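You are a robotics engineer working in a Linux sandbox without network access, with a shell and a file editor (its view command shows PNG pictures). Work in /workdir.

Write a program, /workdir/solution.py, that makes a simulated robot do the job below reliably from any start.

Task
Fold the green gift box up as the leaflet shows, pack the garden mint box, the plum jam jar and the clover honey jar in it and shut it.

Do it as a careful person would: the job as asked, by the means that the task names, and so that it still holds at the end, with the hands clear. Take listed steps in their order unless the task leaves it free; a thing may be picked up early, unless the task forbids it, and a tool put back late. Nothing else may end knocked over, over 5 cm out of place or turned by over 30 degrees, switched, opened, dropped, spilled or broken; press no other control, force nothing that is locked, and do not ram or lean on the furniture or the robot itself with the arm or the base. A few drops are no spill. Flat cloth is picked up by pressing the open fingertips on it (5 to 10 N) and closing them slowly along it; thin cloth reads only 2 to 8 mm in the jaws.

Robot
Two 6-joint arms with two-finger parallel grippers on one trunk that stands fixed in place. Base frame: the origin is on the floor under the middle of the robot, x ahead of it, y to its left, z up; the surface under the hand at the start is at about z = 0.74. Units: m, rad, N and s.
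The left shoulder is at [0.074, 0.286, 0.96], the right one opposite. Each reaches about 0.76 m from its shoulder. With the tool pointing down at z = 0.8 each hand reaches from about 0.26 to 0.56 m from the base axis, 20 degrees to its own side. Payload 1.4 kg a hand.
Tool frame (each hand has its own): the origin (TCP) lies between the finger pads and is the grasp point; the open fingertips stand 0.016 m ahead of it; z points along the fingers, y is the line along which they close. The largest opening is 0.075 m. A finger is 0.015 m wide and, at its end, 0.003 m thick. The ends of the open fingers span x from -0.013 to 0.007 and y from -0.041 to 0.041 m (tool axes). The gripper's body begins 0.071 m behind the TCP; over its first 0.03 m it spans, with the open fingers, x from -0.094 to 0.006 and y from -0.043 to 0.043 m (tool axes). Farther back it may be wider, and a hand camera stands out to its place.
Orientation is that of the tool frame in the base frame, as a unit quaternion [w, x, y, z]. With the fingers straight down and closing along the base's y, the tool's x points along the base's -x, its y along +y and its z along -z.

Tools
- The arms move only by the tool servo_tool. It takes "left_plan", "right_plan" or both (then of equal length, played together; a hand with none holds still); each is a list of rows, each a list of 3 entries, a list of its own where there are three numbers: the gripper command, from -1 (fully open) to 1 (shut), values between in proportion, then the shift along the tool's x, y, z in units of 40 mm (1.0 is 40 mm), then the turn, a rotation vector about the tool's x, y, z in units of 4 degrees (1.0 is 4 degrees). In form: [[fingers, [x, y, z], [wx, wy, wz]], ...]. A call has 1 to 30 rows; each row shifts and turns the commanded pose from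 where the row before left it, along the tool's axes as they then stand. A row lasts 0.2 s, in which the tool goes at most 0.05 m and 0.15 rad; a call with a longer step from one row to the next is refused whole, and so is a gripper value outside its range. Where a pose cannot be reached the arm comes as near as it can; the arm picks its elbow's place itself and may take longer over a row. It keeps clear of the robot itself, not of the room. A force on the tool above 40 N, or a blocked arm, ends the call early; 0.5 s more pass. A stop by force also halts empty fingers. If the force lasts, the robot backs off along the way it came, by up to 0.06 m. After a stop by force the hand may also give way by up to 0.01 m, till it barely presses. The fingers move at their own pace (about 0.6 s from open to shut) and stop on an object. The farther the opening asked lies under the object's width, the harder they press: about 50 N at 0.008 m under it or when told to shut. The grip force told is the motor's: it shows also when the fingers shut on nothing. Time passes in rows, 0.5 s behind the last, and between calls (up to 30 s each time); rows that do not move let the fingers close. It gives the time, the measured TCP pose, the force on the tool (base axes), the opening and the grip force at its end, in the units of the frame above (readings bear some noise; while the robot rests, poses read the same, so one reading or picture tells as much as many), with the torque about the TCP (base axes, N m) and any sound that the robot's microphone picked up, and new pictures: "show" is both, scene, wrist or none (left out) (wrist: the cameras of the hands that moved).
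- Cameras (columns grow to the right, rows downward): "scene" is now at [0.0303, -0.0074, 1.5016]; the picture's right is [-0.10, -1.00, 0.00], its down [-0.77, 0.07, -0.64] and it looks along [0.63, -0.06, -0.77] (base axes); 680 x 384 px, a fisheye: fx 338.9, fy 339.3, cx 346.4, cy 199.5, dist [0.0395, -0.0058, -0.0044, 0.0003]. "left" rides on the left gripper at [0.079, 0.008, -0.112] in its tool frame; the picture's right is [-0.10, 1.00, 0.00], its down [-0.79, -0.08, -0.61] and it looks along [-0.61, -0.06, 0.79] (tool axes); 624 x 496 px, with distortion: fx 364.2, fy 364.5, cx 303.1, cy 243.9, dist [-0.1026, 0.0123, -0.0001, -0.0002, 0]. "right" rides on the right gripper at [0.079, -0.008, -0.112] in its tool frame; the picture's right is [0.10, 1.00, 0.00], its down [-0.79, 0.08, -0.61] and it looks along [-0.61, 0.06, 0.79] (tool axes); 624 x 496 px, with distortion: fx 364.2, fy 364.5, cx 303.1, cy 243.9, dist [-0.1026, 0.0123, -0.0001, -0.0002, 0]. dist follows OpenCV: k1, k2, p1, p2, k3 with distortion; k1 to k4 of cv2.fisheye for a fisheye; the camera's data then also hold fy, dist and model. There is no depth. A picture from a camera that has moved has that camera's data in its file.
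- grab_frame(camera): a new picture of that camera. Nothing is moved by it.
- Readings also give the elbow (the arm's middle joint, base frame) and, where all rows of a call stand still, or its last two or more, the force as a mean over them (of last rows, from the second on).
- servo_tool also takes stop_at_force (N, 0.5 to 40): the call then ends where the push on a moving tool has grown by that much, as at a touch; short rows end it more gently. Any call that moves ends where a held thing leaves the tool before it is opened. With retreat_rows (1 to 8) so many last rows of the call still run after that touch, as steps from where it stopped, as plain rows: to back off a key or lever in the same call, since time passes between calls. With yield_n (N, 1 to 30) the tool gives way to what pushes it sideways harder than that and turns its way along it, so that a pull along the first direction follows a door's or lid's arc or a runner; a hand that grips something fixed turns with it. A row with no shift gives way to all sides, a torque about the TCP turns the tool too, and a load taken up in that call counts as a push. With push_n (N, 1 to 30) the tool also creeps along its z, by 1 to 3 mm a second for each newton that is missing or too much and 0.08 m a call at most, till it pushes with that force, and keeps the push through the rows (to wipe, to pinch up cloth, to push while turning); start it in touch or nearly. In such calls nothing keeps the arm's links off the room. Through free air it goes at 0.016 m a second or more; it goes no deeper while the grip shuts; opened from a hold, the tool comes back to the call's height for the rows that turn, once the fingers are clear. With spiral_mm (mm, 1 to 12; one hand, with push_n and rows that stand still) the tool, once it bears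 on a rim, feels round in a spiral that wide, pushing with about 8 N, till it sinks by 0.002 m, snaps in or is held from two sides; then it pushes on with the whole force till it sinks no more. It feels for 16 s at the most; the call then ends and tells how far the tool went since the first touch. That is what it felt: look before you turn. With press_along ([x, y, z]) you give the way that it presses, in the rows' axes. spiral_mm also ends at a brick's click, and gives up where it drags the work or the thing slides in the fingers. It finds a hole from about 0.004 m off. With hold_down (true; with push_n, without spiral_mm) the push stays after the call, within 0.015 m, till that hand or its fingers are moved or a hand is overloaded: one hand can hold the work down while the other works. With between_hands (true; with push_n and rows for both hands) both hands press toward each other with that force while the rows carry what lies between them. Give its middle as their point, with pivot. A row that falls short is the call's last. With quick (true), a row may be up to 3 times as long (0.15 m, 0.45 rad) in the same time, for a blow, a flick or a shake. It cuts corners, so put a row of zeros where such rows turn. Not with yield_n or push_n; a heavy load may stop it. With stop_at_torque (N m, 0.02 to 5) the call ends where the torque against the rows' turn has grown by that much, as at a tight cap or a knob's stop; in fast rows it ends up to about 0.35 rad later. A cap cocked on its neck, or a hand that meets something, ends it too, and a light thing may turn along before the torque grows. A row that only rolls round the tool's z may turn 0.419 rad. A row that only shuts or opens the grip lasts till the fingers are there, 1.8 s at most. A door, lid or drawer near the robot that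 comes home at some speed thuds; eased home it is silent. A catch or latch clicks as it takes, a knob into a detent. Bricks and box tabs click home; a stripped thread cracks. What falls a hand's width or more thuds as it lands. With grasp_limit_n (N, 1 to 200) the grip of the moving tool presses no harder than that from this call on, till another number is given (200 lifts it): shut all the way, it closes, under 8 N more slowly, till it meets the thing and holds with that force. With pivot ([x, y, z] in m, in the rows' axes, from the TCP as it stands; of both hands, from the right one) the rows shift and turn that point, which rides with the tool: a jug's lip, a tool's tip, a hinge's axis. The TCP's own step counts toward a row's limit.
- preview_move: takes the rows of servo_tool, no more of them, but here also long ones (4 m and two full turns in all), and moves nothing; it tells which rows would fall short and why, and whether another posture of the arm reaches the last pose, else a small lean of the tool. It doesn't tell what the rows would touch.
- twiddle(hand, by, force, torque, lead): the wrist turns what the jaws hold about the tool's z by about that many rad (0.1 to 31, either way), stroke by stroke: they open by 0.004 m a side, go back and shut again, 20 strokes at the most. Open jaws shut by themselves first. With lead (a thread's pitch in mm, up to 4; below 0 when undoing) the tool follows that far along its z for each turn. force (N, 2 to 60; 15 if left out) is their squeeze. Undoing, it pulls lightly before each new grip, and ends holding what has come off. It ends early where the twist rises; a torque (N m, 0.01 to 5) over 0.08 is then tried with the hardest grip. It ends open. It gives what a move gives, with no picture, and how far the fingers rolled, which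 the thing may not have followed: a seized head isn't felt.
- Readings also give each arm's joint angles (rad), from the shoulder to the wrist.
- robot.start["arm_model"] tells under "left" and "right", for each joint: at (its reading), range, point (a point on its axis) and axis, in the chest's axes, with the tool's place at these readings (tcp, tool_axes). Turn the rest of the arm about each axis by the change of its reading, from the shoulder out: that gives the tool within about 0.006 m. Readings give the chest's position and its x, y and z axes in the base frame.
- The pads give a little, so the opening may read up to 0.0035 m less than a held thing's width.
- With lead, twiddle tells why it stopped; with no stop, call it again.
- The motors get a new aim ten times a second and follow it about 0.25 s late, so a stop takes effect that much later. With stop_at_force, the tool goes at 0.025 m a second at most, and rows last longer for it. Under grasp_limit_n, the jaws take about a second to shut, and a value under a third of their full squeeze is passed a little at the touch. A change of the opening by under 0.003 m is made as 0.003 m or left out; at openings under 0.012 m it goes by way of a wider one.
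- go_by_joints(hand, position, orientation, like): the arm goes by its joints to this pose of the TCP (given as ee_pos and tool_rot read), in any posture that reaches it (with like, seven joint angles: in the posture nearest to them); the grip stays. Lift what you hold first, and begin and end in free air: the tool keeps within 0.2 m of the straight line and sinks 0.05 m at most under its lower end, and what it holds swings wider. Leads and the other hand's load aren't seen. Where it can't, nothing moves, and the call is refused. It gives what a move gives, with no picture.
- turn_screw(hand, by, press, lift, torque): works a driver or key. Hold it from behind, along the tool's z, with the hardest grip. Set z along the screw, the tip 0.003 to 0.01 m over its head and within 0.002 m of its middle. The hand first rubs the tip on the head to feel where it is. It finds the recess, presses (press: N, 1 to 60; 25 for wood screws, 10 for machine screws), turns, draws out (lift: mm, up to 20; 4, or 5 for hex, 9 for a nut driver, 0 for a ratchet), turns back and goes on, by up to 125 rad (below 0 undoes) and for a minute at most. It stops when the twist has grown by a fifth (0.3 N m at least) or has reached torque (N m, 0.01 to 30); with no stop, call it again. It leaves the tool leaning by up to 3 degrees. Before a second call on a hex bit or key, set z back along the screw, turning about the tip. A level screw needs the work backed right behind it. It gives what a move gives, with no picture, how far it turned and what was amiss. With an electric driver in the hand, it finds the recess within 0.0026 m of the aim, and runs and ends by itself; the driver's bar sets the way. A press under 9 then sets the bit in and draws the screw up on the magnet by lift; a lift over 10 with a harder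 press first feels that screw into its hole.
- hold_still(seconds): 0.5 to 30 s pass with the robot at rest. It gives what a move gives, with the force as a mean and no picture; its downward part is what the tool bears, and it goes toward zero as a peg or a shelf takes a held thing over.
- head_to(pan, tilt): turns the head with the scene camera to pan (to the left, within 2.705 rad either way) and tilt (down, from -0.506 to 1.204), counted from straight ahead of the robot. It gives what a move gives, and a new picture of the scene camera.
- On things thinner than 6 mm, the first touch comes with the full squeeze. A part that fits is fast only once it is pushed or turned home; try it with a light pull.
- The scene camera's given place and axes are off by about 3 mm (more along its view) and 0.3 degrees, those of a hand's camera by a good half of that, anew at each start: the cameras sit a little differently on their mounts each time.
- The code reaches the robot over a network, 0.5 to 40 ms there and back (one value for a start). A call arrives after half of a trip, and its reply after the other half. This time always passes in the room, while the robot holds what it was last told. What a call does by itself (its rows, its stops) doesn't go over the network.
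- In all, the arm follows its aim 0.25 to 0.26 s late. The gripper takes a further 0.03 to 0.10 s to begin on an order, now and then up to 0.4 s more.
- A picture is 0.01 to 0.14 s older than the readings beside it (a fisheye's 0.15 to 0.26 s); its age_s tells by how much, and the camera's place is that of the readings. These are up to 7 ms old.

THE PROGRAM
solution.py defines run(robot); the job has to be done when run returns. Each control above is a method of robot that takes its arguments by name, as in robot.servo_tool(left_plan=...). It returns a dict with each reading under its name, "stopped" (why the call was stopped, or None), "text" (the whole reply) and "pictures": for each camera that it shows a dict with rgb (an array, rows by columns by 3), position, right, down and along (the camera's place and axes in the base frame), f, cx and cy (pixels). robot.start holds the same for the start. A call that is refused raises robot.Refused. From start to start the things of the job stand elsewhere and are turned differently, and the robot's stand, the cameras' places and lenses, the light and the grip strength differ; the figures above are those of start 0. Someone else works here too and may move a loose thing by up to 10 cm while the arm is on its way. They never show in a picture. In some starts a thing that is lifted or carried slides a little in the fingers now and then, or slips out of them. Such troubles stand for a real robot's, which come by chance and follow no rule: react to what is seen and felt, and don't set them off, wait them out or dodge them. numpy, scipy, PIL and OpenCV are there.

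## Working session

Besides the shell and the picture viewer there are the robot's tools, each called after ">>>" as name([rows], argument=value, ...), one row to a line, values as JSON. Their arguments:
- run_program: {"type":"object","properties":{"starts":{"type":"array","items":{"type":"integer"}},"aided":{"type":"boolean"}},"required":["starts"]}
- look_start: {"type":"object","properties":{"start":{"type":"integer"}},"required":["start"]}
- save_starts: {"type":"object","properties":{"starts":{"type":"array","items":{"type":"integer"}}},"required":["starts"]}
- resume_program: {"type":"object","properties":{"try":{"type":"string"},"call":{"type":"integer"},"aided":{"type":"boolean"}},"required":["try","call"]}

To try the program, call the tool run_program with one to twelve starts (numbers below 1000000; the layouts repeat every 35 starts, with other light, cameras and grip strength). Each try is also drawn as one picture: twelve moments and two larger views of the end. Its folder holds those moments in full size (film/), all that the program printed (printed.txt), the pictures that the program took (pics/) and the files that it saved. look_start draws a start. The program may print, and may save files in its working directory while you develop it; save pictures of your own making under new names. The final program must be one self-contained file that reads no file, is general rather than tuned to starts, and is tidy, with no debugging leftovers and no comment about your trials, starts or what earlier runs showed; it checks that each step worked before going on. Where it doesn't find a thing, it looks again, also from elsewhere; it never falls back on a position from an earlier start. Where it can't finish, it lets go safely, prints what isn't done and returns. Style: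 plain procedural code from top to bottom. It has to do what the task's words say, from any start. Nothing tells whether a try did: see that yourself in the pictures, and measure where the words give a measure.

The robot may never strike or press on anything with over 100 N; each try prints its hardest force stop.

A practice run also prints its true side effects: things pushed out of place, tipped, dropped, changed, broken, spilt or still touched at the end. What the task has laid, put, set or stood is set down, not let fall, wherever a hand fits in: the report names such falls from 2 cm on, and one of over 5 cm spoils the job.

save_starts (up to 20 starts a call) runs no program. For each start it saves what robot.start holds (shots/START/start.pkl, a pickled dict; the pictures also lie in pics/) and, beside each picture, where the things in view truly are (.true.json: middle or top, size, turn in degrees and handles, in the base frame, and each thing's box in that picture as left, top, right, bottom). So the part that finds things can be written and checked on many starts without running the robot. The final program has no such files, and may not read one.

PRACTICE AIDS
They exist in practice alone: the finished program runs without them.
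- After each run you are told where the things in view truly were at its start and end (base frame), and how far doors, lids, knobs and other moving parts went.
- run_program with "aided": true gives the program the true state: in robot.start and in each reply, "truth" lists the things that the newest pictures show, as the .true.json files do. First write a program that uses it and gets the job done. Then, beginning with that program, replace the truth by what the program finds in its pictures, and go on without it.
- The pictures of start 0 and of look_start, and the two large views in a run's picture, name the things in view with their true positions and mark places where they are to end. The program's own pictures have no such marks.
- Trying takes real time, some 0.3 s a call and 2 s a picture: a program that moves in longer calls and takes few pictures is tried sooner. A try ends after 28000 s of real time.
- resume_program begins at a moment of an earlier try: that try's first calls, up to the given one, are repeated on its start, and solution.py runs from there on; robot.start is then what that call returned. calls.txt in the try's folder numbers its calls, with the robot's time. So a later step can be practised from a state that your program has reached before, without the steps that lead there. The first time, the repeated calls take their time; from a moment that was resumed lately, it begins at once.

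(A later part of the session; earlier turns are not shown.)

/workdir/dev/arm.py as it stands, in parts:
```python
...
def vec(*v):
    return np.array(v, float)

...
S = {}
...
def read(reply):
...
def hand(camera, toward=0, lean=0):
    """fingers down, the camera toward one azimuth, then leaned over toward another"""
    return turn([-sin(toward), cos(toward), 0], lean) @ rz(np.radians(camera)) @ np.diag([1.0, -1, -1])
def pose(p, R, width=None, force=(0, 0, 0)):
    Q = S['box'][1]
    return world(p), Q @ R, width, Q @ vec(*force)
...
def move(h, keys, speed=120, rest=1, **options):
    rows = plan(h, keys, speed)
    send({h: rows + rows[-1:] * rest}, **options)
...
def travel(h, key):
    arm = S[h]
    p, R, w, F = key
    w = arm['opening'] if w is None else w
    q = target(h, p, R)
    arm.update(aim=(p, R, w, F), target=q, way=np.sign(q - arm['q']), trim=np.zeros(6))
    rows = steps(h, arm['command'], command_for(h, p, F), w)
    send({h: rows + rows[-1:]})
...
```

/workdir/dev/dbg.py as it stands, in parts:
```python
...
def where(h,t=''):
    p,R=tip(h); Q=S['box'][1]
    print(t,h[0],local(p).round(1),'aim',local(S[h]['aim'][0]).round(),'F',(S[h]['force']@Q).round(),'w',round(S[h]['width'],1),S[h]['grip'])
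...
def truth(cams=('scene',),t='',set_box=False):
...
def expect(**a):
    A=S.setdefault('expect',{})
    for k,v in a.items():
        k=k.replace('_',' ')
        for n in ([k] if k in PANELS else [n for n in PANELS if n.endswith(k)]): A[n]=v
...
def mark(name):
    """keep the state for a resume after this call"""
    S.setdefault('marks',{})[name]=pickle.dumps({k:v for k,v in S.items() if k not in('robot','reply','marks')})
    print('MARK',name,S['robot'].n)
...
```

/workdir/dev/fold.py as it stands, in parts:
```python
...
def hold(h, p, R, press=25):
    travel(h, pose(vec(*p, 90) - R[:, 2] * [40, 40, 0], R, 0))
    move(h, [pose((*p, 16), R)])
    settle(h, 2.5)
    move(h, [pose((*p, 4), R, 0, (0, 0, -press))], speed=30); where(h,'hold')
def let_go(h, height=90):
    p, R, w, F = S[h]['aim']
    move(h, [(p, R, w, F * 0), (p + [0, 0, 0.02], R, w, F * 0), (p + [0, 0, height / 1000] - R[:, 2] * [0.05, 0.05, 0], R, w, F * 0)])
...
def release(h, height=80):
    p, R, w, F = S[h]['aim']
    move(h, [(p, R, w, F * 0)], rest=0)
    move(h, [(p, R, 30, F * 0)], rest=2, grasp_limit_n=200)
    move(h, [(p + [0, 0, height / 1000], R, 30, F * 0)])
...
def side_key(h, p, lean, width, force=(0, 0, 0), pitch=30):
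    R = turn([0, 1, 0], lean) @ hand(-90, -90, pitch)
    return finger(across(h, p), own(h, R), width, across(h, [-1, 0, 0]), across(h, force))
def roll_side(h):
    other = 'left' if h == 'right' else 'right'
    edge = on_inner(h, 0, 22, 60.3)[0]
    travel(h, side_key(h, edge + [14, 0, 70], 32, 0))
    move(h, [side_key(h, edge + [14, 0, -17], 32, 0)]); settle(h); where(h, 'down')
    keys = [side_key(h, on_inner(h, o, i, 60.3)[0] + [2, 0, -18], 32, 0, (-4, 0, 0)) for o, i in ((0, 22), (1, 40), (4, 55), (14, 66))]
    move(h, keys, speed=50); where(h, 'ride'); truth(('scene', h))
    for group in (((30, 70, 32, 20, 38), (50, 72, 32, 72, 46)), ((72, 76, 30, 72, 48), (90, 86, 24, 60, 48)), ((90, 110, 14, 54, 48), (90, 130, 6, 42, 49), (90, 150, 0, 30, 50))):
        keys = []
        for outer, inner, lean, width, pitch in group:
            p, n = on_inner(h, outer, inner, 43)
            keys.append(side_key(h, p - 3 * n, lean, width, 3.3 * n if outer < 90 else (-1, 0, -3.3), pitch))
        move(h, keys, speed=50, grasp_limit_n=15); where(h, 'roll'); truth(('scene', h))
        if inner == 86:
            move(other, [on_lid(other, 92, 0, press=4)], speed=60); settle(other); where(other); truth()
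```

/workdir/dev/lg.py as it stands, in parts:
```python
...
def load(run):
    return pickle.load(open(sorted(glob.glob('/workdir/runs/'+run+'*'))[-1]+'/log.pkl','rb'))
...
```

```bash
cd /workdir; python3 - <<'E'
import json,glob
f=glob.glob('shots/5/pics/*scene*.true.json')[0]
for x in json.load(open(f)) if isinstance(json.load(open(f)),list) else json.load(open(f)).items(): print(x)
E
ls runs/042_start5 runs/042_start5/pics | head -50; cat dev/sh.py
```

```text
('time_s', 0.0)
('things', [{'name': 'green gift box', 'centre': [0.359, 0.138, 0.741], 'size': [0.196, 0.118, 0.003], 'yaw': -82.0, 'tilt': 0, 'foot_top_z': [0.74, 0.743], 'box': [273, 147, 357, 192]}, {'name': 'garden mint box', 'centre': [0.359, -0.195, 0.758], 'size': [0.07, 0.045, 0.026], 'yaw': 62.0, 'tilt': 0, 'foot_top_z': [0.745, 0.771], 'box': [435, 168, 471, 202]}, {'name': 'green gift box inside', 'top': [0.363, 0.138, 0.743], 'size': [0.152, 0.091], 'yaw': -82.0}, {'name': 'plum jam jar', 'centre': [0.505, -0.274, 0.764], 'size': [0.043, 0.043, 0.038], 'yaw': 62.0, 'tilt': 0, 'foot_top_z': [0.745, 0.783], 'box': [476, 128, 494, 147]}, {'name': 'clover honey jar', 'centre': [0.432, -0.234, 0.764], 'size': [0.043, 0.043, 0.038], 'yaw': 62.0, 'tilt': 0, 'foot_top_z': [0.745, 0.783], 'box': [460, 150, 480, 171]}, {'name': 'green gift box front wall', 'centre': [0.27, 0.125, 0.741], 'moves': 'turns', 'axis': [-0.14, 0.99, 0.0], 'pivot': [0.301, 0.129, 0.741], 'now': 0.0, 'shut_open': [90.0, 0.0], 'box': [273, 190, 355, 218]}, {'name': 'green gift box right front ear', 'centre': [0.288, 0.005, 0.741], 'handles': [[0.295, -0.015, 0.741]], 'moves': 'turns', 'axis': [-0.99, -0.14, 0.0], 'pivot': [0.283, 0.03, 0.741], 'now': -0.0, 'shut_open': [90.0, 0.0], 'box': [355, 193, 380, 216]}, {'name': 'green gift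 box right outer wall', 'centre': [0.378, 0.009, 0.741], 'moves': 'turns', 'axis': [-0.99, -0.14, 0.0], 'pivot': [0.373, 0.04, 0.741], 'now': -0.0, 'shut_open': [90.0, 0.0], 'box': [357, 147, 384, 192]}, {'name': 'green gift box right wall top', 'centre': [0.383, -0.026, 0.741], 'moves': 'turns', 'axis': [-0.99, -0.14, 0.0], 'pivot': [0.382, -0.022, 0.741], 'now': 0.0, 'shut_open': [90.0, 0.0], 'box': [382, 148, 386, 190]}, {'name': 'green gift box back wall', 'centre': [0.449, 0.151, 0.741], 'moves': 'turns', 'axis': [0.14, -0.99, 0.0], 'pivot': [0.418, 0.146, 0.741], 'now': -0.0, 'shut_open': [90.0, 0.0], 'box': [280, 126, 355, 147]}, {'name': 'preserves tray', 'centre': [0.43, -0.233, 0.745], 'size': [0.13, 0.27, 0.011], 'yaw': 62.0, 'tilt': 0, 'foot_top_z': [0.74, 0.751], 'box': [418, 116, 510, 219]}, {'name': 'green gift box right back ear', 'centre': [0.465, 0.03, 0.741], 'handles': [[0.464, 0.009, 0.741]], 'moves': 'turns', 'axis': [-0.99, -0.14, 0.0], 'pivot': [0.463, 0.057, 0.741], 'now': 0.0, 'shut_open': [90.0, 0.0], 'box': [357, 129, 376, 147]}, {'name': 'green gift box right inner wall', 'centre': [0.388, -0.06, 0.741], 'handles': [[0.391, -0.083, 0.741]], 'moves': 'turns', 'axis': [-0.99, -0.14, 0.0], 'pivot': [0.383, -0.029, 0.741], 'now': 0.0, 'shut_open': [90.0, 0.0], 'box': [384, 148, 412, 191]}, {'name': 'green gift box left front ear', 'centre': [0.253, 0.245, 0.741], 'handles': [[0.254, 0.266, 0.741]], 'moves': 'turns', 'axis': [0.99, 0.14, 0.0], 'pivot': [0.255, 0.218, 0.741], 'now': -0.0, 'shut_open': [90.0, 0.0], 'box': [250, 192, 275, 216]}, {'name': 'green gift box left outer wall', 'centre': [0.34, 0.266, 0.741], 'moves': 'turns', 'axis': [0.99, 0.14, 0.0], 'pivot': [0.345, 0.235, 0.741], 'now': -0.0, 'shut_open': [90.0, 0.0], 'box': [248, 147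, 278, 192]}, {'name': 'green gift box left back ear', 'centre': [0.43, 0.27, 0.741], 'handles': [[0.423, 0.29, 0.741]], 'moves': 'turns', 'axis': [0.99, 0.14, 0.0], 'pivot': [0.436, 0.245, 0.741], 'now': 0.0, 'shut_open': [90.0, 0.0], 'box': [259, 127, 281, 148]}])
runs/042_start5:
calls.txt
film
film.png
log.pkl
marks.pkl
out.txt
pics
printed.txt
solution.py

runs/042_start5/pics:
312_scene.json
312_scene.png
314_scene.json
314_scene.png
315_left.json
315_left.png
317_scene.json
317_scene.png
318_left.json
318_left.png
import sys,glob,cv2,numpy as np,os,re
# usage: sh.py run cam cols scale [first last]
run=sorted(glob.glob('/workdir/runs/'+sys.argv[1]+'*'))[-1]
cams=sys.argv[2].split(','); n=int(sys.argv[3]); k=float(sys.argv[4])
fs=sorted([f for f in glob.glob(run+'/pics/*.png') if any(f.endswith(c+'.png') for c in cams)],key=lambda f:int(os.path.basename(f).split('_')[0]))
num=lambda f:int(os.path.basename(f).split('_')[0])
if len(sys.argv)>5:
    if ',' in sys.argv[5]: fs=[f for f in fs if str(num(f)) in sys.argv[5].split(',')]
    else: fs=[f for f in fs if int(sys.argv[5])<=num(f)<=int(sys.argv[6])]
ims=[]
for f in fs:
    im=cv2.imread(f)
    if 'scene' in f:
        x,y,w=[int(v) for v in os.environ.get('CROP','160,90,370').split(',')]
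        im=cv2.resize(im[y:y+int(w*496/624),x:x+w],(624,496),interpolation=cv2.INTER_CUBIC)
    else: im=im[::-1,::-1]
    im=cv2.resize((255*(im/255.)**0.75).astype(np.uint8),None,fx=k,fy=k,interpolation=cv2.INTER_AREA if k<1 else cv2.INTER_CUBIC)
    cv2.putText(im,os.path.basename(f)[:-4],(4,16),0,0.55,(0,255,255),1); ims.append(im)
while len(ims)%n: ims.append(ims[0]*0)
cv2.imwrite('/workdir/dev/t.jpg',np.vstack([np.hstack(ims[i:i+n]) for i in range(0,len(ims),n)]))
```

```bash
cd /workdir/dev; cat > e24.py <<'E'
def main(robot):
    h='left'
    p,R,w,F=S[h]['aim']; F=F*0.95
    move(h,[(p,R,0,F*0.5)],rest=6,grasp_limit_n=20); where(h,'hold'); truth(('scene',))
    release('right'); truth(('scene',))
    travel('right',pose((30,10,110),hand(0,0,5),75))
    move('right',[pose((10,10,50),hand(0,0,10),75)]); truth(('right',))
    move(h,[(p,R,15,F)],rest=6,grasp_limit_n=200); where(h,'open press'); truth(('right',))
    move(h,[(p,R,0,F)],rest=6,grasp_limit_n=8); where(h,'sq press'); truth(('right',))
    move(h,[(p,R,0,F*0)],rest=6,grasp_limit_n=8); where(h,'sq'); truth(('right',))
    move(h,[(p,R,20,F*0)],rest=6,grasp_limit_n=200); where(h,'open'); truth(('right',))
E
./mk e24.py 040 r
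```

```text
sim time 19
main:470 l.plate/left front ear 9
main:473 hands 19
main:474 l.plate/left front ear 9, hands 13
main:475 l.plate/left front ear 9, hands 19
main:476 l.plate/left front ear 9, hands 19
main:477 l.plate/left front ear 9, hands 16
UNREACHABLE right [ 30.  10. 110.] [ 0.9   1.31  0.24  1.47 -0.1  -0.7 ]
UNREACHABLE right [23. 10. 90.] [ 0.9   1.34  0.24  1.42 -0.12 -0.69]
UNREACHABLE right [17. 10. 70.] [ 0.9   1.37  0.24  1.36 -0.14 -0.69]
UNREACHABLE right [10. 10. 50.] [ 0.9   1.41  0.24  1.3  -0.16 -0.69]
resume 040_start5 263
```

```bash
cd /workdir/dev; sed -i "s/pose((30,10,110),hand(0,0,5),75)/pose((50,10,120),hand(0,-20,30),75)/; s/pose((10,10,50),hand(0,0,10),75)/pose((10,10,45),hand(0,-20,30),75)/" e24.py; ./mk e24.py 040 r
```

```text
sim time 19
main:470 l.plate/left front ear 9
main:473 hands 16
main:474 l.plate/left front ear 9, hands 16
main:475 l.plate/left front ear 9, hands 16
main:476 l.plate/left front ear 9, hands 16
main:477 l.plate/left front ear 9, hands 16
resume 040_start5 263
```

>>> resume_program(try="040_start5", call=263, aided=true)

```text
start 5: the program ran to its end; ended at 369 s after 17 calls; force stops 0; side effects: gift box left side is still touched; gift box left inner is still touched; picture: runs/043_start5/film.png
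truly, at the start (base frame, m): green gift box middle [0.359, 0.138, 0.741], turned -82.0 degrees; garden mint box middle [0.359, -0.195, 0.758], turned 62.0 degrees; green gift box inside top [0.363, 0.138, 0.743], turned -82.0 degrees; plum jam jar middle [0.505, -0.274, 0.764], turned 62.0 degrees; clover honey jar middle [0.432, -0.234, 0.764], turned 62.0 degrees; green gift box front wall middle [0.27, 0.125, 0.741], turned to 0.0 degrees (shut 90.0, open 0.0); green gift box right front ear middle [0.288, 0.005, 0.741], turned to -0.0 degrees (shut 90.0, open 0.0); green gift box right outer wall middle [0.378, 0.009, 0.741], turned to -0.0 degrees (shut 90.0, open 0.0); green gift box right wall top middle [0.383, -0.026, 0.741], turned to 0.0 degrees (shut 90.0, open 0.0); green gift box back wall middle [0.449, 0.151, 0.741], turned to -0.0 degrees (shut 90.0, open 0.0); preserves tray middle [0.43, -0.233, 0.745], turned 62.0 degrees; green gift box right back ear middle [0.465, 0.03, 0.741], turned to 0.0 degrees (shut 90.0, open 0.0); green gift box right inner wall middle [0.388, -0.06, 0.741], turned to 0.0 degrees (shut 90.0, open 0.0); green gift box left front ear middle [0.253, 0.245, 0.741], turned to -0.0 degrees (shut 90.0, open 0.0); green gift box left outer wall middle [0.34, 0.266, 0.741], turned to -0.0 degrees (shut 90.0, open 0.0); green gift box left back ear middle [0.43, 0.27, 0.741], turned to 0.0 degrees (shut 90.0, open 0.0)
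truly, at the end (base frame, m): green gift box middle [0.421, 0.167, 0.741], turned -88.0 degrees; green gift box inside top [0.425, 0.167, 0.743], turned -88.0 degrees; plum jam jar middle [0.505, -0.274, 0.764], turned 62.0 degrees; green gift box left inner wall middle [0.417, 0.252, 0.778], turned to 104.9 degrees (shut 90.0, open 0.0); green gift box left outer wall middle [0.417, 0.265, 0.773], turned to 89.2 degrees (shut 90.0, open 0.0); green gift box left back ear middle [0.453, 0.263, 0.775], turned to 89.4 degrees (shut 90.0, open 0.0); green gift box left wall top middle [0.417, 0.263, 0.806], turned to 61.9 degrees (shut 90.0, open 0.0); green gift box left front ear middle [0.381, 0.26, 0.774], turned to 89.4 degrees (shut 90.0, open 0.0); green gift box back wall middle [0.483, 0.169, 0.773], turned to 83.3 degrees (shut 90.0, open 0.0); green gift box front wall middle [0.359, 0.164, 0.773], turned to 85.1 degrees (shut 90.0, open 0.0); green gift box right front ear middle [0.389, 0.068, 0.774], turned to 84.1 degrees (shut 90.0, open 0.0); green gift box lid middle [0.494, 0.17, 0.861], turned to -0.3 degrees (shut 90.0, open 0.0); green gift box left lid wing middle [0.483, 0.278, 0.863], turned to 17.7 degrees (shut 90.0, open 0.0); green gift box right back ear middle [0.488, 0.048, 0.771], turned to -0.7 degrees (shut 90.0, open 0.0); green gift box right outer wall middle [0.426, 0.037, 0.742], turned to 0.0 degrees (shut 90.0, open 0.0); green gift box right lid wing middle [0.501, 0.059, 0.861], turned to -5.9 degrees (shut 90.0, open 0.0)
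truly, parts that move: green gift box front wall turns from 90 (shut) to 0 (open) degrees: 0 at the start, 0 to 91.4 on the way, 85.1 at the end; green gift box right front ear turns from 90 (shut) to 0 (open) degrees: -0 at the start, -0 to 84.1 on the way, 84.1 at the end; green gift box right outer wall turns from 90 (shut) to 0 (open) degrees: -0 at the start, -0.1 to 0.5 on the way, 0 at the end; green gift box right wall top turns from 90 (shut) to 0 (open) degrees: 0 at the start, -0.4 to 0 on the way, -0.4 at the end; green gift box back wall turns from 90 (shut) to 0 (open) degrees: -0 at the start, -0 to 84.1 on the way, 83.3 at the end; green gift box right back ear turns from 90 (shut) to 0 (open) degrees: 0 at the start, -0.7 to 0 on the way, -0.7 at the end; green gift box right inner wall turns from 90 (shut) to 0 (open) degrees: 0 at the start, 0 to 21.6 on the way, 21.6 at the end; green gift box left front ear turns from 90 (shut) to 0 (open) degrees: -0 at the start, -0 to 89.6 on the way, 89.4 at the end
```

```bash
cd /workdir/dev; ./pr 043; ls ../runs/043_start5/pics | grep right.png; python3 sh.py 043 right 3 0.9
```

```text
== /workdir/runs/043_start5
hold l [-94.6 25.2 20.8] aim [-94. 28. 24.] F [-3. -4. 17.] w 8.8 24.7
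 T #2 ([0.418, 0.164, 0.741], -88.0, 0) B=84 F=91 lbe=90 lfe=90 liw=110 llw=18 low=90 lwt=70 rbe=-1 rfe=84 riw=22
 T #6 ([0.418, 0.164, 0.741], -88.0, 0) B=84 F=91 lbe=90 lfe=90 liw=110 llw=18 low=90 lwt=70 rfe=84 rlw=-6
 T #9 ([0.419, 0.164, 0.741], -88.0, 0) B=84 F=91 lbe=90 lfe=90 liw=110 llw=18 low=90 lwt=70 rbe=-1 rfe=84
open press l [-95.1 18.8 13.8] aim [-94. 28. 24.] F [1. -4. 29.] w 14.4 0.1
 T #11 ([0.418, 0.164, 0.743], -88.0, 1) B=84 F=91 lbe=90 lfe=90 liw=107 llw=18 low=90 lwt=70 rbe=-1 rfe=84
sq press l [-95.7 19.3 13.5] aim [-94. 28. 24.] F [-2. -5. 32.] w 10.0 5.2
 T #13 ([0.419, 0.163, 0.742], -88.0, 0) B=84 F=91 lbe=90 lfe=90 liw=109 llw=18 low=90 lwt=69 rbe=-1 rfe=84
sq l [-93.3 28.8 22.4] aim [-94. 28. 24.] F [-1. -1. 0.] w 9.2 4.4
 T #15 ([0.421, 0.163, 0.742], -88.0, 0) B=84 F=91 lbe=90 lfe=90 liw=111 llw=18 low=90 lwt=69 rbe=-1 rfe=84
open l [-93.2 29.1 23.5] aim [-94. 28. 24.] F [-0. -0. 0.] w 20.4 0.8
 T #17 ([0.421, 0.167, 0.741], -88.0, 0) B=83 F=85 lbe=89 lfe=89 liw=105 llw=18 low=89 lwt=62 rbe=-1 rfe=84
321_right.png
323_right.png
325_right.png
327_right.png
329_right.png
```

View /workdir/dev/t.jpg

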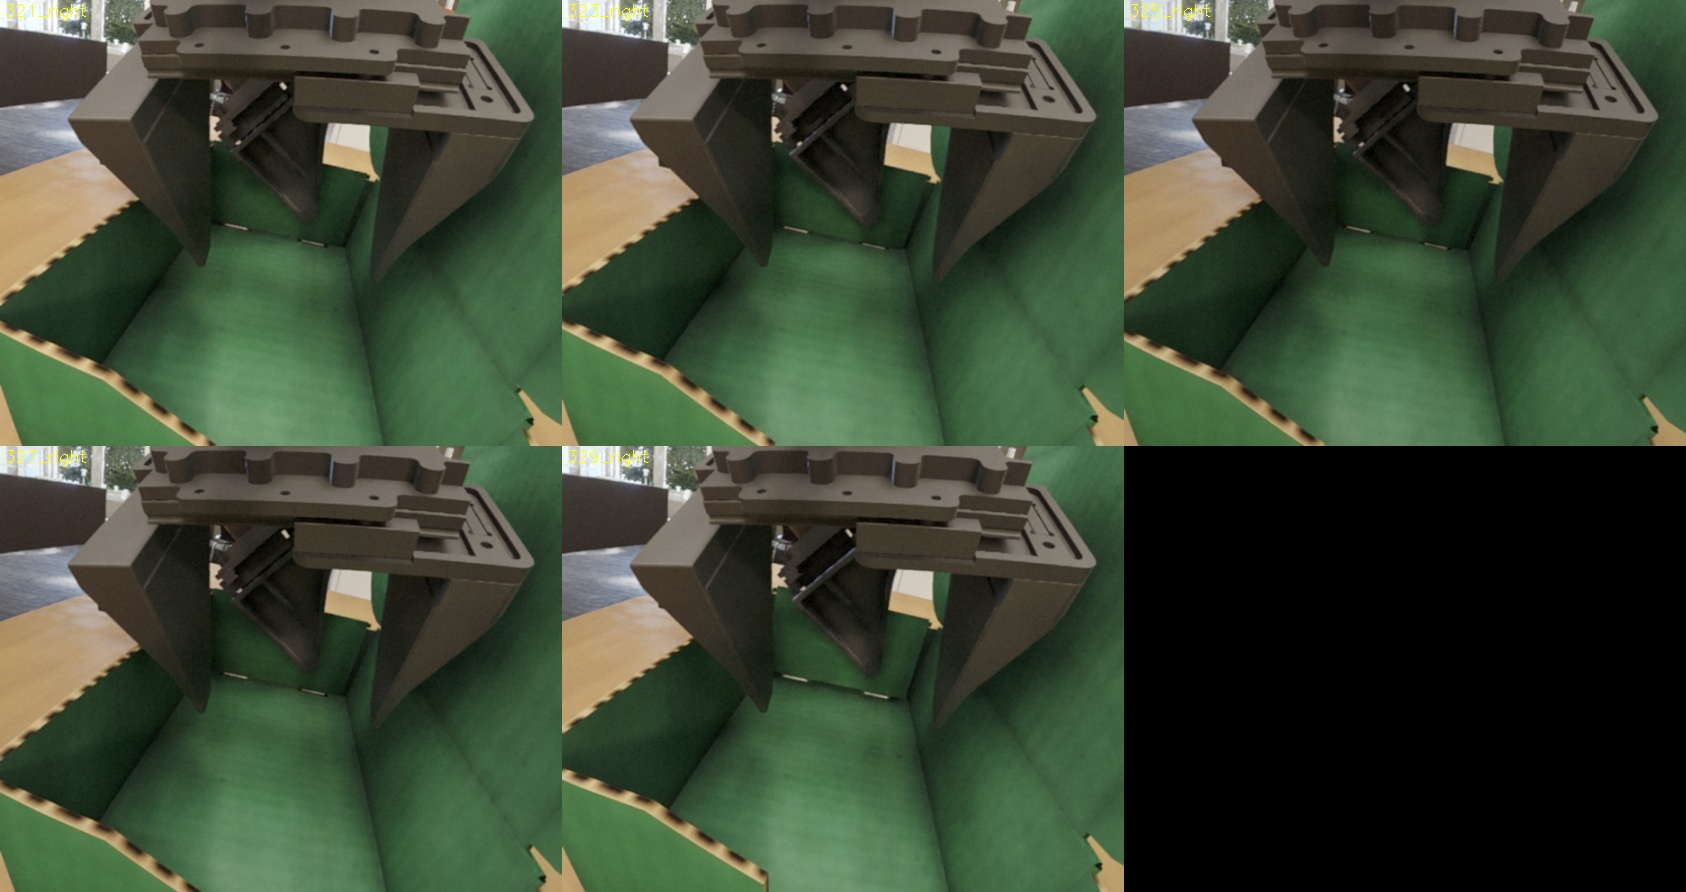

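```bash
cd /workdir/dev; python3 - <<'E'
import cv2,numpy as np
ims=[]
for n in (321,323,325,329):
    im=cv2.imread('/workdir/runs/043_start5/pics/%d_right.png'%n)[::-1,::-1]
    c=im[140:300,215:435]
    ims.append(cv2.resize((255*(c/255.)**0.55).astype(np.uint8),None,fx=4,fy=4,interpolation=cv2.INTER_CUBIC))
cv2.imwrite('t.jpg',np.vstack([np.hstack(ims[:2]),np.hstack(ims[2:])]))
E
tail -5 ../runs/043_start5/printed.txt; python3 - <<'E'
import pickle
L=pickle.load(open('/workdir/runs/043_start5/log.pkl','rb'))
for n,name,kw,d in L:
    if n in (10,11): print(d['text'][:1500]); print([ (t['name'],t.get('now'),t.get('centre'),t.get('handles')) for t in d.get('truth',[])])
E
```

```text
time_s: 361.0
left_ee_pos: [0.4227, 0.2595, 0.7603]
left_tool_rot: [0.409, -0.029, 0.912, 0.004]
left_wrist_force: [-4.4, -0.9, 29.8]
left_mean force: [-4.12, -0.86, 29.06]
left_torque: [0.06, 1.53, 0.17]
left_width: 0.0144
left_gripper_force: 0.1
left_joint angles: [0.162, 0.478, 0.0, 2.601, -0.771, 1.723, 0.159]
left_elbow: [0.2, 0.277, 1.1941]
right_ee_pos: [0.4213, 0.1559, 0.805]
right_tool_rot: [-0.255, 0.692, -0.662, -0.136]
right_wrist_force: [-2.4, -3.0, 1.1]
right_mean force: [-2.42, -3.43, 0.49]
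right_torque: [-0.02, 0.05, 0.03]
right_width: 0.0748
right_gripper_force: 0.1
right_joint angles: [0.883, 1.009, 0.0, 1.087, 0.499, 1.344, -0.67]
right_elbow: [0.215, -0.112, 1.1009]
left joints allow a turn about the tool's z of: [0.0, -1.92]
chest position: [-0.0003, -0.0002, 0.9599]
chest axes: [[1.0, 0.0, 0.0005], [0.0, 1.0, 0.0003], [-0.0005, -0.0003, 1.0]]
head pan, tilt: [0.298, 1.002]
[('green gift box', None, [0.418, 0.164, 0.743], None), ('garden mint box', None, [0.359, -0.195, 0.758], None), ('green gift box inside', None, None, None), ('clover honey jar', None, [0.432, -0.234, 0.764], None), ('green gift box left inner wall', 106.7, [0.416, 0.254, 0.776], [[0.416, 0.253, 0.753]]), ('green gift box left outer wall', 89.7, [0.416, 0.262, 0.773], None), ('green gift box left back ear', 89.5, [0.452, 0.26, 0.774], [[0.431, 0.26, 0.773]]), ('green gift box left wall top', 70.4, [0.416, 0.26, 0.806], None), ('green gift box left front ear', 89.5, [0.384, 0.258, 0.771], [[0.404, 0.259, 0.767]]), ('green gift box back wall', 83.9, [0.481, 0.166, 0.774], None), ('green gift box front wall', 91.3, [0.36, 0.162, 0.774], None), ('green gift box right front ear', 84.1, [0.389, 0.065, 0.773], [[0.41, 0.064, 0.769]]), ('green gift box lid', -0.4, [0.49, 0.167, 0.862], None), ('green gift box left lid wing', 17.7, [0.48, 0.276, 0.863], [[0.474, 0.298, 0.875]]), ('green gift box right back ear', -0.7, [0.485, 0.045, 0.774], [[0.485, 0.024, 0.77]]), ('green gift box right outer wall', -0.1, [0.422, 0.034, 0.744], None)]
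taken
[('green gift box', None, [0.418, 0.164, 0.743], None), ('garden mint box', None, [0.359, -0.195, 0.758], None), ('green gift box inside', None, None, None), ('clover honey jar', None, [0.432, -0.234, 0.764], None), ('green gift box left inner wall', 106.7, [0.416, 0.254, 0.776], [[0.416, 0.253, 0.753]]), ('green gift box left outer wall', 89.7, [0.416, 0.262, 0.773], None), ('green gift box left back ear', 89.5, [0.452, 0.26, 0.774], [[0.431, 0.26, 0.773]]), ('green gift box left wall top', 70.4, [0.416, 0.26, 0.806], None), ('green gift box left front ear', 89.5, [0.384, 0.258, 0.771], [[0.404, 0.259, 0.767]]), ('green gift box back wall', 83.9, [0.481, 0.166, 0.774], None), ('green gift box front wall', 91.3, [0.36, 0.162, 0.774], None), ('green gift box right front ear', 84.1, [0.389, 0.065, 0.773], [[0.41, 0.064, 0.769]]), ('green gift box lid', -0.4, [0.49, 0.167, 0.862], None), ('green gift box left lid wing', 17.7, [0.48, 0.276, 0.863], [[0.474, 0.298, 0.875]]), ('green gift box right back ear', -0.7, [0.485, 0.045, 0.774], [[0.485, 0.024, 0.77]]), ('green gift box right outer wall', -0.1, [0.422, 0.034, 0.744], None)]
```

View /workdir/dev/t.jpg

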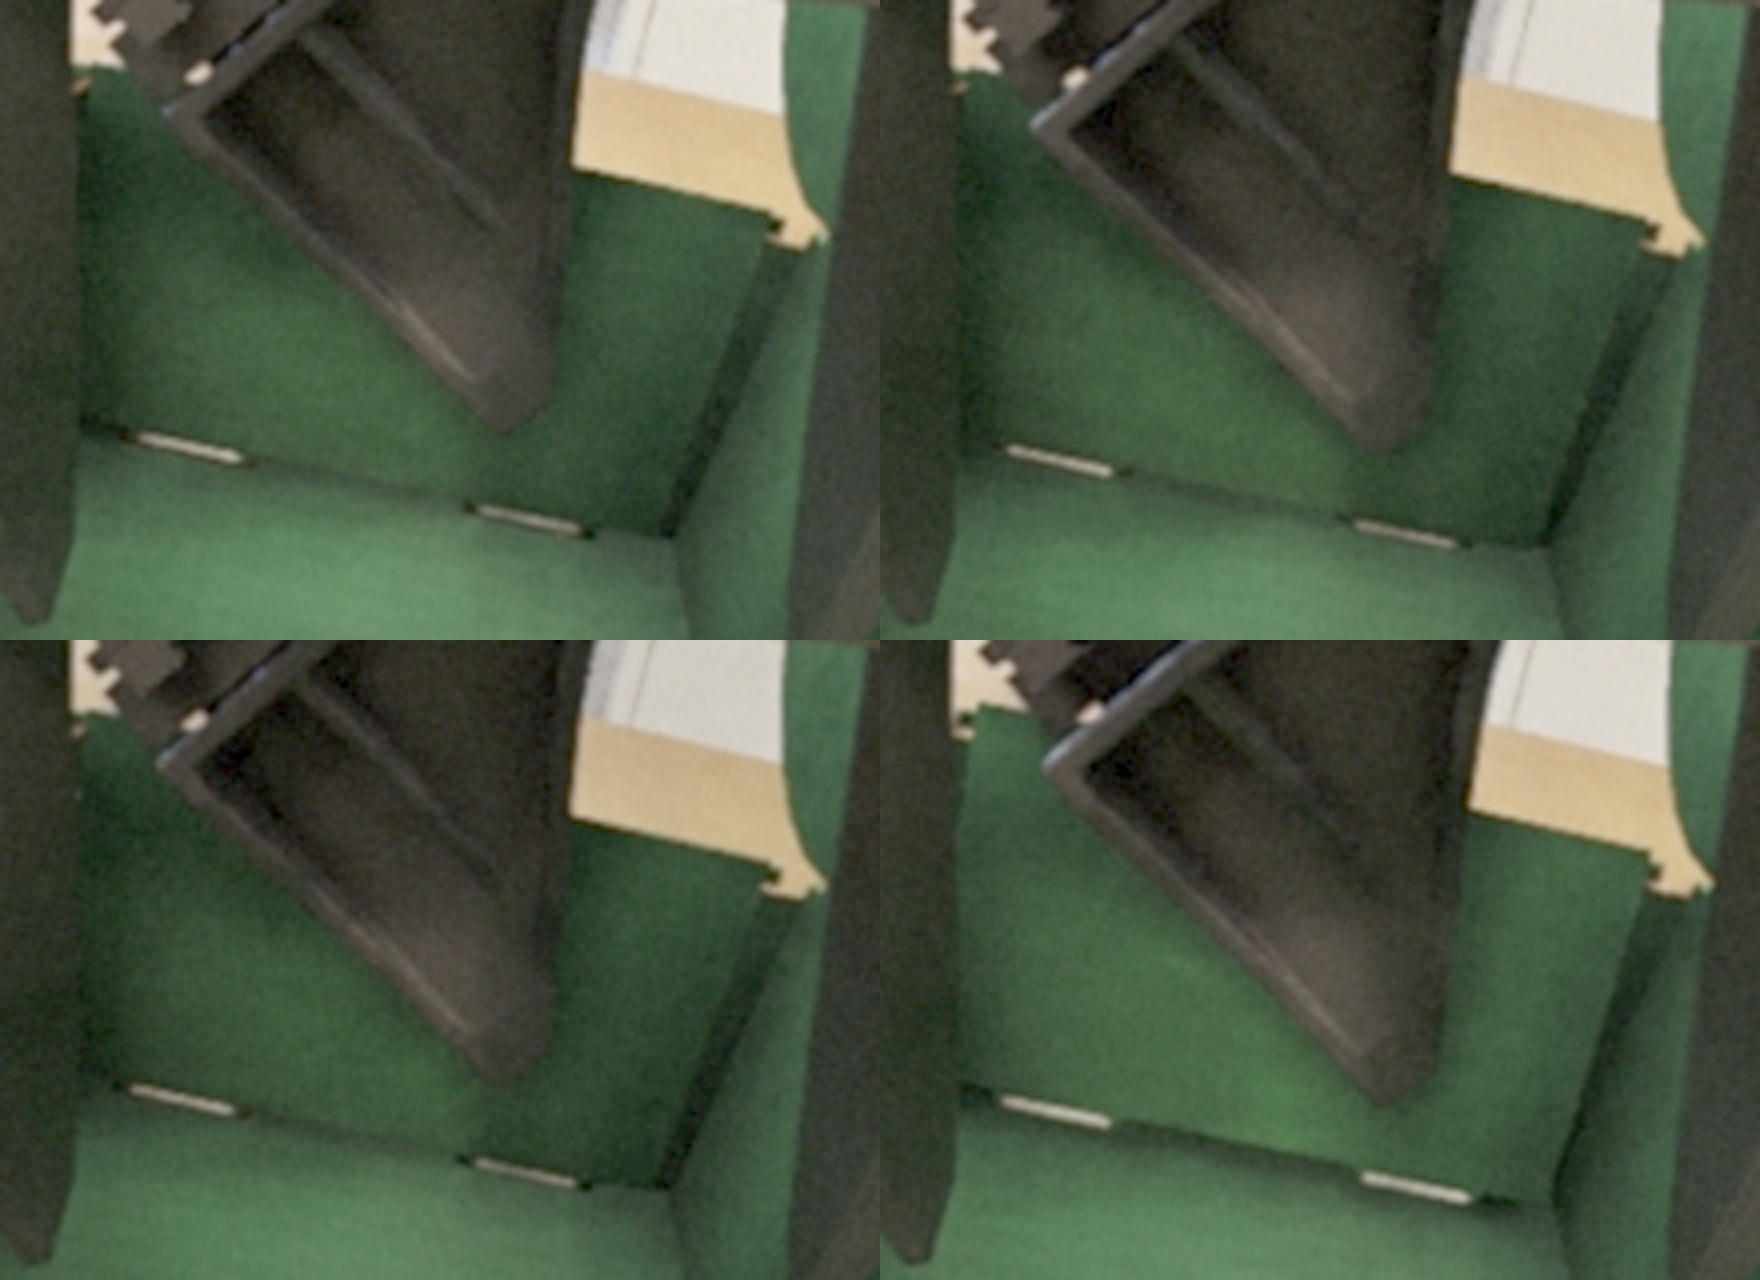

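```bash
cd /workdir/dev; python3 - <<'E'
s=open('fold.py').read()
s=s.replace("def roll_side(h):","def roll_side(h, lid=True):").replace("if inner == 86:","if inner == 86 and lid:")
open('fold.py','w').write(s)
E
cat > e25.py <<'E'
def main(robot):
    h='left'
    expect(front=21,inner=22,left_wing=16)
    R=hand(-10,-20,39)
    hold('right',(30,0),R,28)
    move('right',[pose((30,55,4),R,0,(0,0,-28))],speed=40); truth(set_box=True)
    let_go('right',40); truth(set_box=True)
    hold('right',(50,10),R,28)
    mark('p')
    roll_side(h,False)
    where('right'); truth(set_box=True); mark('q')
    S[h]['contact']=vec(.007,0,-.083)
    move(h,[side_key(h,(88,24,26),0,14,pitch=50)],speed=30); where(h,'in'); truth(('scene',h))
    for f in (8,16,24,32,38):
        move(h,[side_key(h,(88,24,19),0,13,(0,0,-f),pitch=50)],speed=30,rest=2); where(h,'press'); truth(('scene',))
    move(h,[side_key(h,(88,24,19),0,0,(0,0,-34),pitch=50)],rest=5,grasp_limit_n=5); where(h,'squeeze'); truth(('scene',))
    mark('r')
    move(h,[side_key(h,(86,20,27),0,18,pitch=48)],rest=4,grasp_limit_n=200); where(h,'up'); truth(('scene',))
    move(h,[side_key(h,(80,20,27),0,36,pitch=48)],rest=4); where(h,'open'); truth(('scene',h))
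E
./mk e25.py 026 p
```

```text
sim time 41
resume 026_start5 58
```

>>> resume_program(try="026_start5", call=58, aided=true)

```text
start 5: the program ran to its end; ended at 100 s after 5 calls; force stops 1, the hardest at 40 N; side effects: gift box is still touched; picture: runs/044_start5/film.png
truly, at the start (base frame, m): green gift box middle [0.359, 0.138, 0.741], turned -82.0 degrees; garden mint box middle [0.359, -0.195, 0.758], turned 62.0 degrees; green gift box inside top [0.363, 0.138, 0.743], turned -82.0 degrees; plum jam jar middle [0.505, -0.274, 0.764], turned 62.0 degrees; clover honey jar middle [0.432, -0.234, 0.764], turned 62.0 degrees; green gift box front wall middle [0.27, 0.125, 0.741], turned to 0.0 degrees (shut 90.0, open 0.0); green gift box right front ear middle [0.288, 0.005, 0.741], turned to -0.0 degrees (shut 90.0, open 0.0); green gift box right outer wall middle [0.378, 0.009, 0.741], turned to -0.0 degrees (shut 90.0, open 0.0); green gift box right wall top middle [0.383, -0.026, 0.741], turned to 0.0 degrees (shut 90.0, open 0.0); green gift box back wall middle [0.449, 0.151, 0.741], turned to -0.0 degrees (shut 90.0, open 0.0); preserves tray middle [0.43, -0.233, 0.745], turned 62.0 degrees; green gift box right back ear middle [0.465, 0.03, 0.741], turned to 0.0 degrees (shut 90.0, open 0.0); green gift box right inner wall middle [0.388, -0.06, 0.741], turned to 0.0 degrees (shut 90.0, open 0.0); green gift box left front ear middle [0.253, 0.245, 0.741], turned to -0.0 degrees (shut 90.0, open 0.0); green gift box left outer wall middle [0.34, 0.266, 0.741], turned to -0.0 degrees (shut 90.0, open 0.0); green gift box left back ear middle [0.43, 0.27, 0.741], turned to 0.0 degrees (shut 90.0, open 0.0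)
truly, at the end (base frame, m): green gift box middle [0.37, 0.161, 0.741], turned -84.0 degrees; garden mint box middle [0.359, -0.195, 0.758], turned 62.0 degrees; green gift box inside top [0.374, 0.162, 0.743], turned -84.0 degrees; plum jam jar middle [0.505, -0.274, 0.764], turned 62.0 degrees; clover honey jar middle [0.432, -0.234, 0.764], turned 62.0 degrees; green gift box right outer wall middle [0.384, 0.032, 0.742], turned to 0.2 degrees (shut 90.0, open 0.0); green gift box front wall middle [0.282, 0.152, 0.753], turned to 21.1 degrees (shut 90.0, open 0.0); green gift box back wall middle [0.46, 0.171, 0.742], turned to 0.0 degrees (shut 90.0, open 0.0); green gift box left lid wing middle [0.537, 0.29, 0.748], turned to 15.7 degrees (shut 90.0, open 0.0); green gift box right back ear middle [0.472, 0.051, 0.742], turned to 0.0 degrees (shut 90.0, open 0.0); green gift box right front ear middle [0.297, 0.031, 0.752], turned to 0.0 degrees (shut 90.0, open 0.0); green gift box right wall top middle [0.388, -0.003, 0.742], turned to -0.5 degrees (shut 90.0, open 0.0); green gift box left back ear middle [0.445, 0.292, 0.742], turned to 0.1 degrees (shut 90.0, open 0.0); green gift box right inner wall middle [0.392, -0.034, 0.753], turned to 21.6 degrees (shut 90.0, open 0.0); green gift box lid middle [0.548, 0.181, 0.742], turned to -0.0 degrees (shut 90.0, open 0.0); green gift box left outer wall middle [0.356, 0.291, 0.742], turned to 0.1 degrees (shut 90.0, open 0.0)
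truly, parts that move: green gift box front wall turns from 90 (shut) to 0 (open) degrees: 0 at the start, 0 to 50.6 on the way, 21.1 at the end; green gift box right front ear turns from 90 (shut) to 0 (open) degrees: -0 at the start, -0 to -0 on the way, 0 at the end; green gift box right outer wall turns from 90 (shut) to 0 (open) degrees: -0 at the start, -0.1 to 0.8 on the way, 0.2 at the end; green gift box right wall top turns from 90 (shut) to 0 (open) degrees: 0 at the start, -0.5 to 0.7 on the way, -0.5 at the end; green gift box back wall turns from 90 (shut) to 0 (open) degrees: -0 at the start, -0 to -0 on the way, 0 at the end; green gift box right back ear turns from 90 (shut) to 0 (open) degrees: 0 at the start, 0 to 0 on the way, 0 at the end; green gift box right inner wall turns from 90 (shut) to 0 (open) degrees: 0 at the start, 0 to 53 on the way, 21.6 at the end; green gift box left front ear turns from 90 (shut) to 0 (open) degrees: -0 at the start, -0 to -0 on the way, 0 at the end
Traceback (most recent call last):
  File "solution.py", line 463, in run
    try: main(robot)
         ~~~~^^^^^^^
  File "solution.py", line 472, in main
    move('right',[pose((30,55,4),R,0,(0,0,-28))],speed=40); truth(set_box=True)
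    ~~~~^^^^^^^^^^^^^^^^^^^^^^^^^^^^^^^^^^^^^^^^^^^^^^^^^^
  File "solution.py", line 192, in move
    send({h: rows + rows[-1:] * rest}, **options)
    ~~~~^^^^^^^^^^^^^^^^^^^^^^^^^^^^^^^^^^^^^^^^^
  File "solution.py", line 139, in send
    raise RuntimeError(str(reply['stopped']) + ' '.join(l for l in reply['text'].split('\n') if 'reach' in l))
RuntimeError: stopped in row 7 (right hand): the force on the tool passed its limit at 40 N (the readings are from after the stop); the commanded pose is now the measured one
```

```bash
cd /workdir/dev; ./pr 044
```

```text
== /workdir/runs/044_start5
hold r [38.6 -8.8 -9.] aim [30. 0. 4.] F [7. -5. 36.] w 0.0 41.3
Traceback (most recent call last):
 File "solution.py", line 463, in run
 try: main(robot)
 ~~~~^^^^^^^
 File "solution.py", line 472, in main
 move('right',[pose((30,55,4),R,0,(0,0,-28))],speed=40); truth(set_box=True)
 ~~~~^^^^^^^^^^^^^^^^^^^^^^^^^^^^^^^^^^^^^^^^^^^^^^^^^^
 File "solution.py", line 192, in move
 send({h: rows + rows[-1:] * rest}, **options)
 ~~~~^^^^^^^^^^^^^^^^^^^^^^^^^^^^^^^^^^^^^^^^^
 File "solution.py", line 139, in send
 raise RuntimeError(str(reply['stopped']) + ' '.join(l for l in reply['text'].split('\n') if 'reach' in l))
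RuntimeError: stopped in row 7 (right hand): the force on the tool passed its limit at 40 N (the readings are from after the stop); the commanded pose is now the measured one
```

```bash
cd /workdir/dev; python3 - <<'E'
s=open('e25.py').read()
s=s.replace("""    hold('right',(30,0),R,28)
    move('right',[pose((30,55,4),R,0,(0,0,-28))],speed=40)""","""    R=hand(0,0,30)
    hold('right',(10,0),R,10)
    move('right',[pose((10,60,4),R,0,(0,0,-10))],speed=40)""").replace("hold('right',(50,10),R,28)","hold('right',(50,10),hand(-10,-20,39),22)")
open('e25.py','w').write(s)
E
./mk e25.py 026 p
```

```text
sim time 41
resume 026_start5 58
```

>>> resume_program(try="026_start5", call=58, aided=true)

```text
start 5: the program ran to its end; ended at 133 s after 43 calls; force stops 0; side effects: gift box is still touched; gift box left side is still touched; picture: runs/045_start5/film.png
truly, at the start (base frame, m): green gift box middle [0.359, 0.138, 0.741], turned -82.0 degrees; garden mint box middle [0.359, -0.195, 0.758], turned 62.0 degrees; green gift box inside top [0.363, 0.138, 0.743], turned -82.0 degrees; plum jam jar middle [0.505, -0.274, 0.764], turned 62.0 degrees; clover honey jar middle [0.432, -0.234, 0.764], turned 62.0 degrees; green gift box front wall middle [0.27, 0.125, 0.741], turned to 0.0 degrees (shut 90.0, open 0.0); green gift box right front ear middle [0.288, 0.005, 0.741], turned to -0.0 degrees (shut 90.0, open 0.0); green gift box right outer wall middle [0.378, 0.009, 0.741], turned to -0.0 degrees (shut 90.0, open 0.0); green gift box right wall top middle [0.383, -0.026, 0.741], turned to 0.0 degrees (shut 90.0, open 0.0); green gift box back wall middle [0.449, 0.151, 0.741], turned to -0.0 degrees (shut 90.0, open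 0.0); preserves tray middle [0.43, -0.233, 0.745], turned 62.0 degrees; green gift box right back ear middle [0.465, 0.03, 0.741], turned to 0.0 degrees (shut 90.0, open 0.0); green gift box right inner wall middle [0.388, -0.06, 0.741], turned to 0.0 degrees (shut 90.0, open 0.0); green gift box left front ear middle [0.253, 0.245, 0.741], turned to -0.0 degrees (shut 90.0, open 0.0); green gift box left outer wall middle [0.34, 0.266, 0.741], turned to -0.0 degrees (shut 90.0, open 0.0); green gift box left back ear middle [0.43, 0.27, 0.741], turned to 0.0 degrees (shut 90.0, open 0.0)
truly, at the end (base frame, m): green gift box middle [0.379, 0.165, 0.741], turned -84.0 degrees; garden mint box middle [0.359, -0.195, 0.758], turned 62.0 degrees; green gift box inside top [0.383, 0.166, 0.743], turned -84.0 degrees; green gift box left outer wall middle [0.37, 0.247, 0.769], turned to 119.8 degrees (shut 90.0, open 0.0); green gift box left wall top middle [0.372, 0.23, 0.799], turned to 0.9 degrees (shut 90.0, open 0.0); green gift box right outer wall middle [0.394, 0.036, 0.742], turned to 0.0 degrees (shut 90.0, open 0.0); green gift box left front ear middle [0.278, 0.276, 0.75], turned to 0.0 degrees (shut 90.0, open 0.0); green gift box left back ear middle [0.454, 0.296, 0.742], turned to 0.1 degrees (shut 90.0, open 0.0); green gift box left inner wall middle [0.375, 0.203, 0.82], turned to 24.2 degrees (shut 90.0, open 0.0); green gift box right back ear middle [0.481, 0.055, 0.742], turned to 0.0 degrees (shut 90.0, open 0.0); green gift box right wall top middle [0.398, 0.002, 0.742], turned to -0.5 degrees (shut 90.0, open 0.0); green gift box back wall middle [0.469, 0.176, 0.741], turned to 0.0 degrees (shut 90.0, open 0.0); green gift box right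 front ear middle [0.305, 0.035, 0.75], turned to 0.0 degrees (shut 90.0, open 0.0); green gift box front wall middle [0.291, 0.155, 0.751], turned to 16.8 degrees (shut 90.0, open 0.0); green gift box right inner wall middle [0.401, -0.03, 0.753], turned to 21.6 degrees (shut 90.0, open 0.0); green gift box right lid wing middle [0.571, 0.076, 0.742], turned to 0.0 degrees (shut 90.0, open 0.0)
truly, parts that move: green gift box front wall turns from 90 (shut) to 0 (open) degrees: 0 at the start, 0 to 21.1 on the way, 16.8 at the end; green gift box right front ear turns from 90 (shut) to 0 (open) degrees: -0 at the start, -0 to -0 on the way, 0 at the end; green gift box right outer wall turns from 90 (shut) to 0 (open) degrees: -0 at the start, -0 to 0.2 on the way, 0 at the end; green gift box right wall top turns from 90 (shut) to 0 (open) degrees: 0 at the start, -0.5 to 0 on the way, -0.5 at the end; green gift box back wall turns from 90 (shut) to 0 (open) degrees: -0 at the start, -0 to -0 on the way, 0 at the end; green gift box right back ear turns from 90 (shut) to 0 (open) degrees: 0 at the start, 0 to 0 on the way, 0 at the end; green gift box right inner wall turns from 90 (shut) to 0 (open) degrees: 0 at the start, 0 to 21.6 on the way, 21.6 at the end; green gift box left front ear turns from 90 (shut) to 0 (open) degrees: -0 at the start, -0 to -0 on the way, 0 at the end
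Traceback (most recent call last):
  File "solution.py", line 463, in run
    try: main(robot)
         ~~~~^^^^^^^
  File "solution.py", line 482, in main
    move(h,[side_key(h,(88,24,19),0,13,(0,0,-f),pitch=50)],speed=30,rest=2); where(h,'press'); truth(('scene',))
    ~~~~^^^^^^^^^^^^^^^^^^^^^^^^^^^^^^^^^^^^^^^^^^^^^^^^^^^^^^^^^^^^^^^^^^^
  File "solution.py", line 192, in move
    send({h: rows + rows[-1:] * rest}, **options)
    ~~~~^^^^^^^^^^^^^^^^^^^^^^^^^^^^^^^^^^^^^^^^^
  File "solution.py", line 139, in send
    raise RuntimeError(str(reply['stopped']) + ' '.join(l for l in reply['text'].split('\n') if 'reach' in l))
RuntimeError: Noneleft hand out of reach, approached as far as the arm can: row 2 (row 2: the arm would meet the robot's body; short by 0.004 m and 0.017 rad)
```

```bash
cd /workdir/dev; ./pr 045
```

```text
== /workdir/runs/045_start5
hold r [13.9 -2.6 2.2] aim [10. 0. 4.] F [1. -1. 14.] w 0.0 41.8
 T #5 ([0.374, 0.163, 0.741], -84.0, 0) F=21 llw=16
 T #7 ([0.379, 0.165, 0.741], -84.0, 0) F=21 llw=16 riw=22
hold r [56. 2.6 -4.5] aim [50. 10. 4.] F [5. -4. 28.] w 0.0 41.4
MARK p 13
down l [-240.2 27. 10.3] aim [-241. 26. 9.] F [1. -2. 2.] w 0.0 41.3
ride l [-171. 22.9 67.2] aim [-180. 26. 66.] F [-4. 2. -1.] w 0.0 41.3
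 T #21 ([0.379, 0.165, 0.741], -84.0, 0) F=21 liw=49 low=22 lwt=12
roll l [-144.4 16.3 75.8] aim [-154. 25. 81.] F [-1. 2. -1.] w 72.0 0.1
 T #24 ([0.379, 0.165, 0.741], -84.0, 0) F=21 liw=36 low=72 lwt=6
roll l [-78.3 16.6 62.5] aim [-81. 25. 70.] F [-1. -2. 2.] w 60.2 0.0
 T #27 ([0.379, 0.165, 0.741], -84.0, 0) F=21 liw=32 low=118 lwt=5
roll l [-72.8 38. 48.3] aim [-81. 24. 37.] F [-2. -1. 4.] w 30.0 0.0
 T #30 ([0.379, 0.165, 0.741], -84.0, 0) F=16 liw=25 low=136 lwt=2
 r [55.5 1.7 -4.8] aim [50. 10. 4.] F [5. -4. 29.] w 0.0 41.7
 T #31 ([0.379, 0.165, 0.741], -84.0, 0) F=16 liw=25 low=136 lwt=2
MARK q 31
in l [-96.1 34.3 36.9] aim [-95. 28. 31.] F [0. 0. 3.] w 14.8 0.0
 T #34 ([0.379, 0.165, 0.741], -84.0, 0) F=17 liw=25 low=117 lwt=1
press l [-97. 29.3 22.2] aim [-94. 28. 24.] F [-1. 0. 4.] w 11.8 0.1
 T #36 ([0.379, 0.165, 0.741], -84.0, 0) F=17 liw=24 low=126 lwt=1
press l [-98.3 26.4 20.] aim [-94. 28. 24.] F [-1. 2. 4.] w 11.8 0.1
 T #38 ([0.379, 0.165, 0.741], -84.0, 0) F=17 liw=24 low=127 lwt=1
press l [-103.5 17.2 11.6] aim [-94. 28. 24.] F [-1. 2. 7.] w 11.6 0.1
 T #40 ([0.379, 0.165, 0.741], -84.0, 0) F=17 liw=24 low=127 lwt=1
press l [-109.4 5.3 1.3] aim [-94. 28. 24.] F [-1. 1. 10.] w 11.6 0.1
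 T #42 ([0.379, 0.165, 0.741], -84.0, 0) F=17 liw=24 low=120 lwt=1
Traceback (most recent call last):
 File "solution.py", line 463, in run
 try: main(robot)
 ~~~~^^^^^^^
 File "solution.py", line 482, in main
 move(h,[side_key(h,(88,24,19),0,13,(0,0,-f),pitch=50)],speed=30,rest=2); where(h,'press'); truth(('scene',))
 ~~~~^^^^^^^^^^^^^^^^^^^^^^^^^^^^^^^^^^^^^^^^^^^^^^^^^^^^^^^^^^^^^^^^^^^
 File "solution.py", line 192, in move
 send({h: rows + rows[-1:] * rest}, **options)
 ~~~~^^^^^^^^^^^^^^^^^^^^^^^^^^^^^^^^^^^^^^^^^
 File "solution.py", line 139, in send
 raise RuntimeError(str(reply['stopped']) + ' '.join(l for l in reply['text'].split('\n') if 'reach' in l))
RuntimeError: Noneleft hand out of reach, approached as far as the arm can: row 2 (row 2: the arm would meet the robot's body; short by 0.004 m and 0.017 rad)
```

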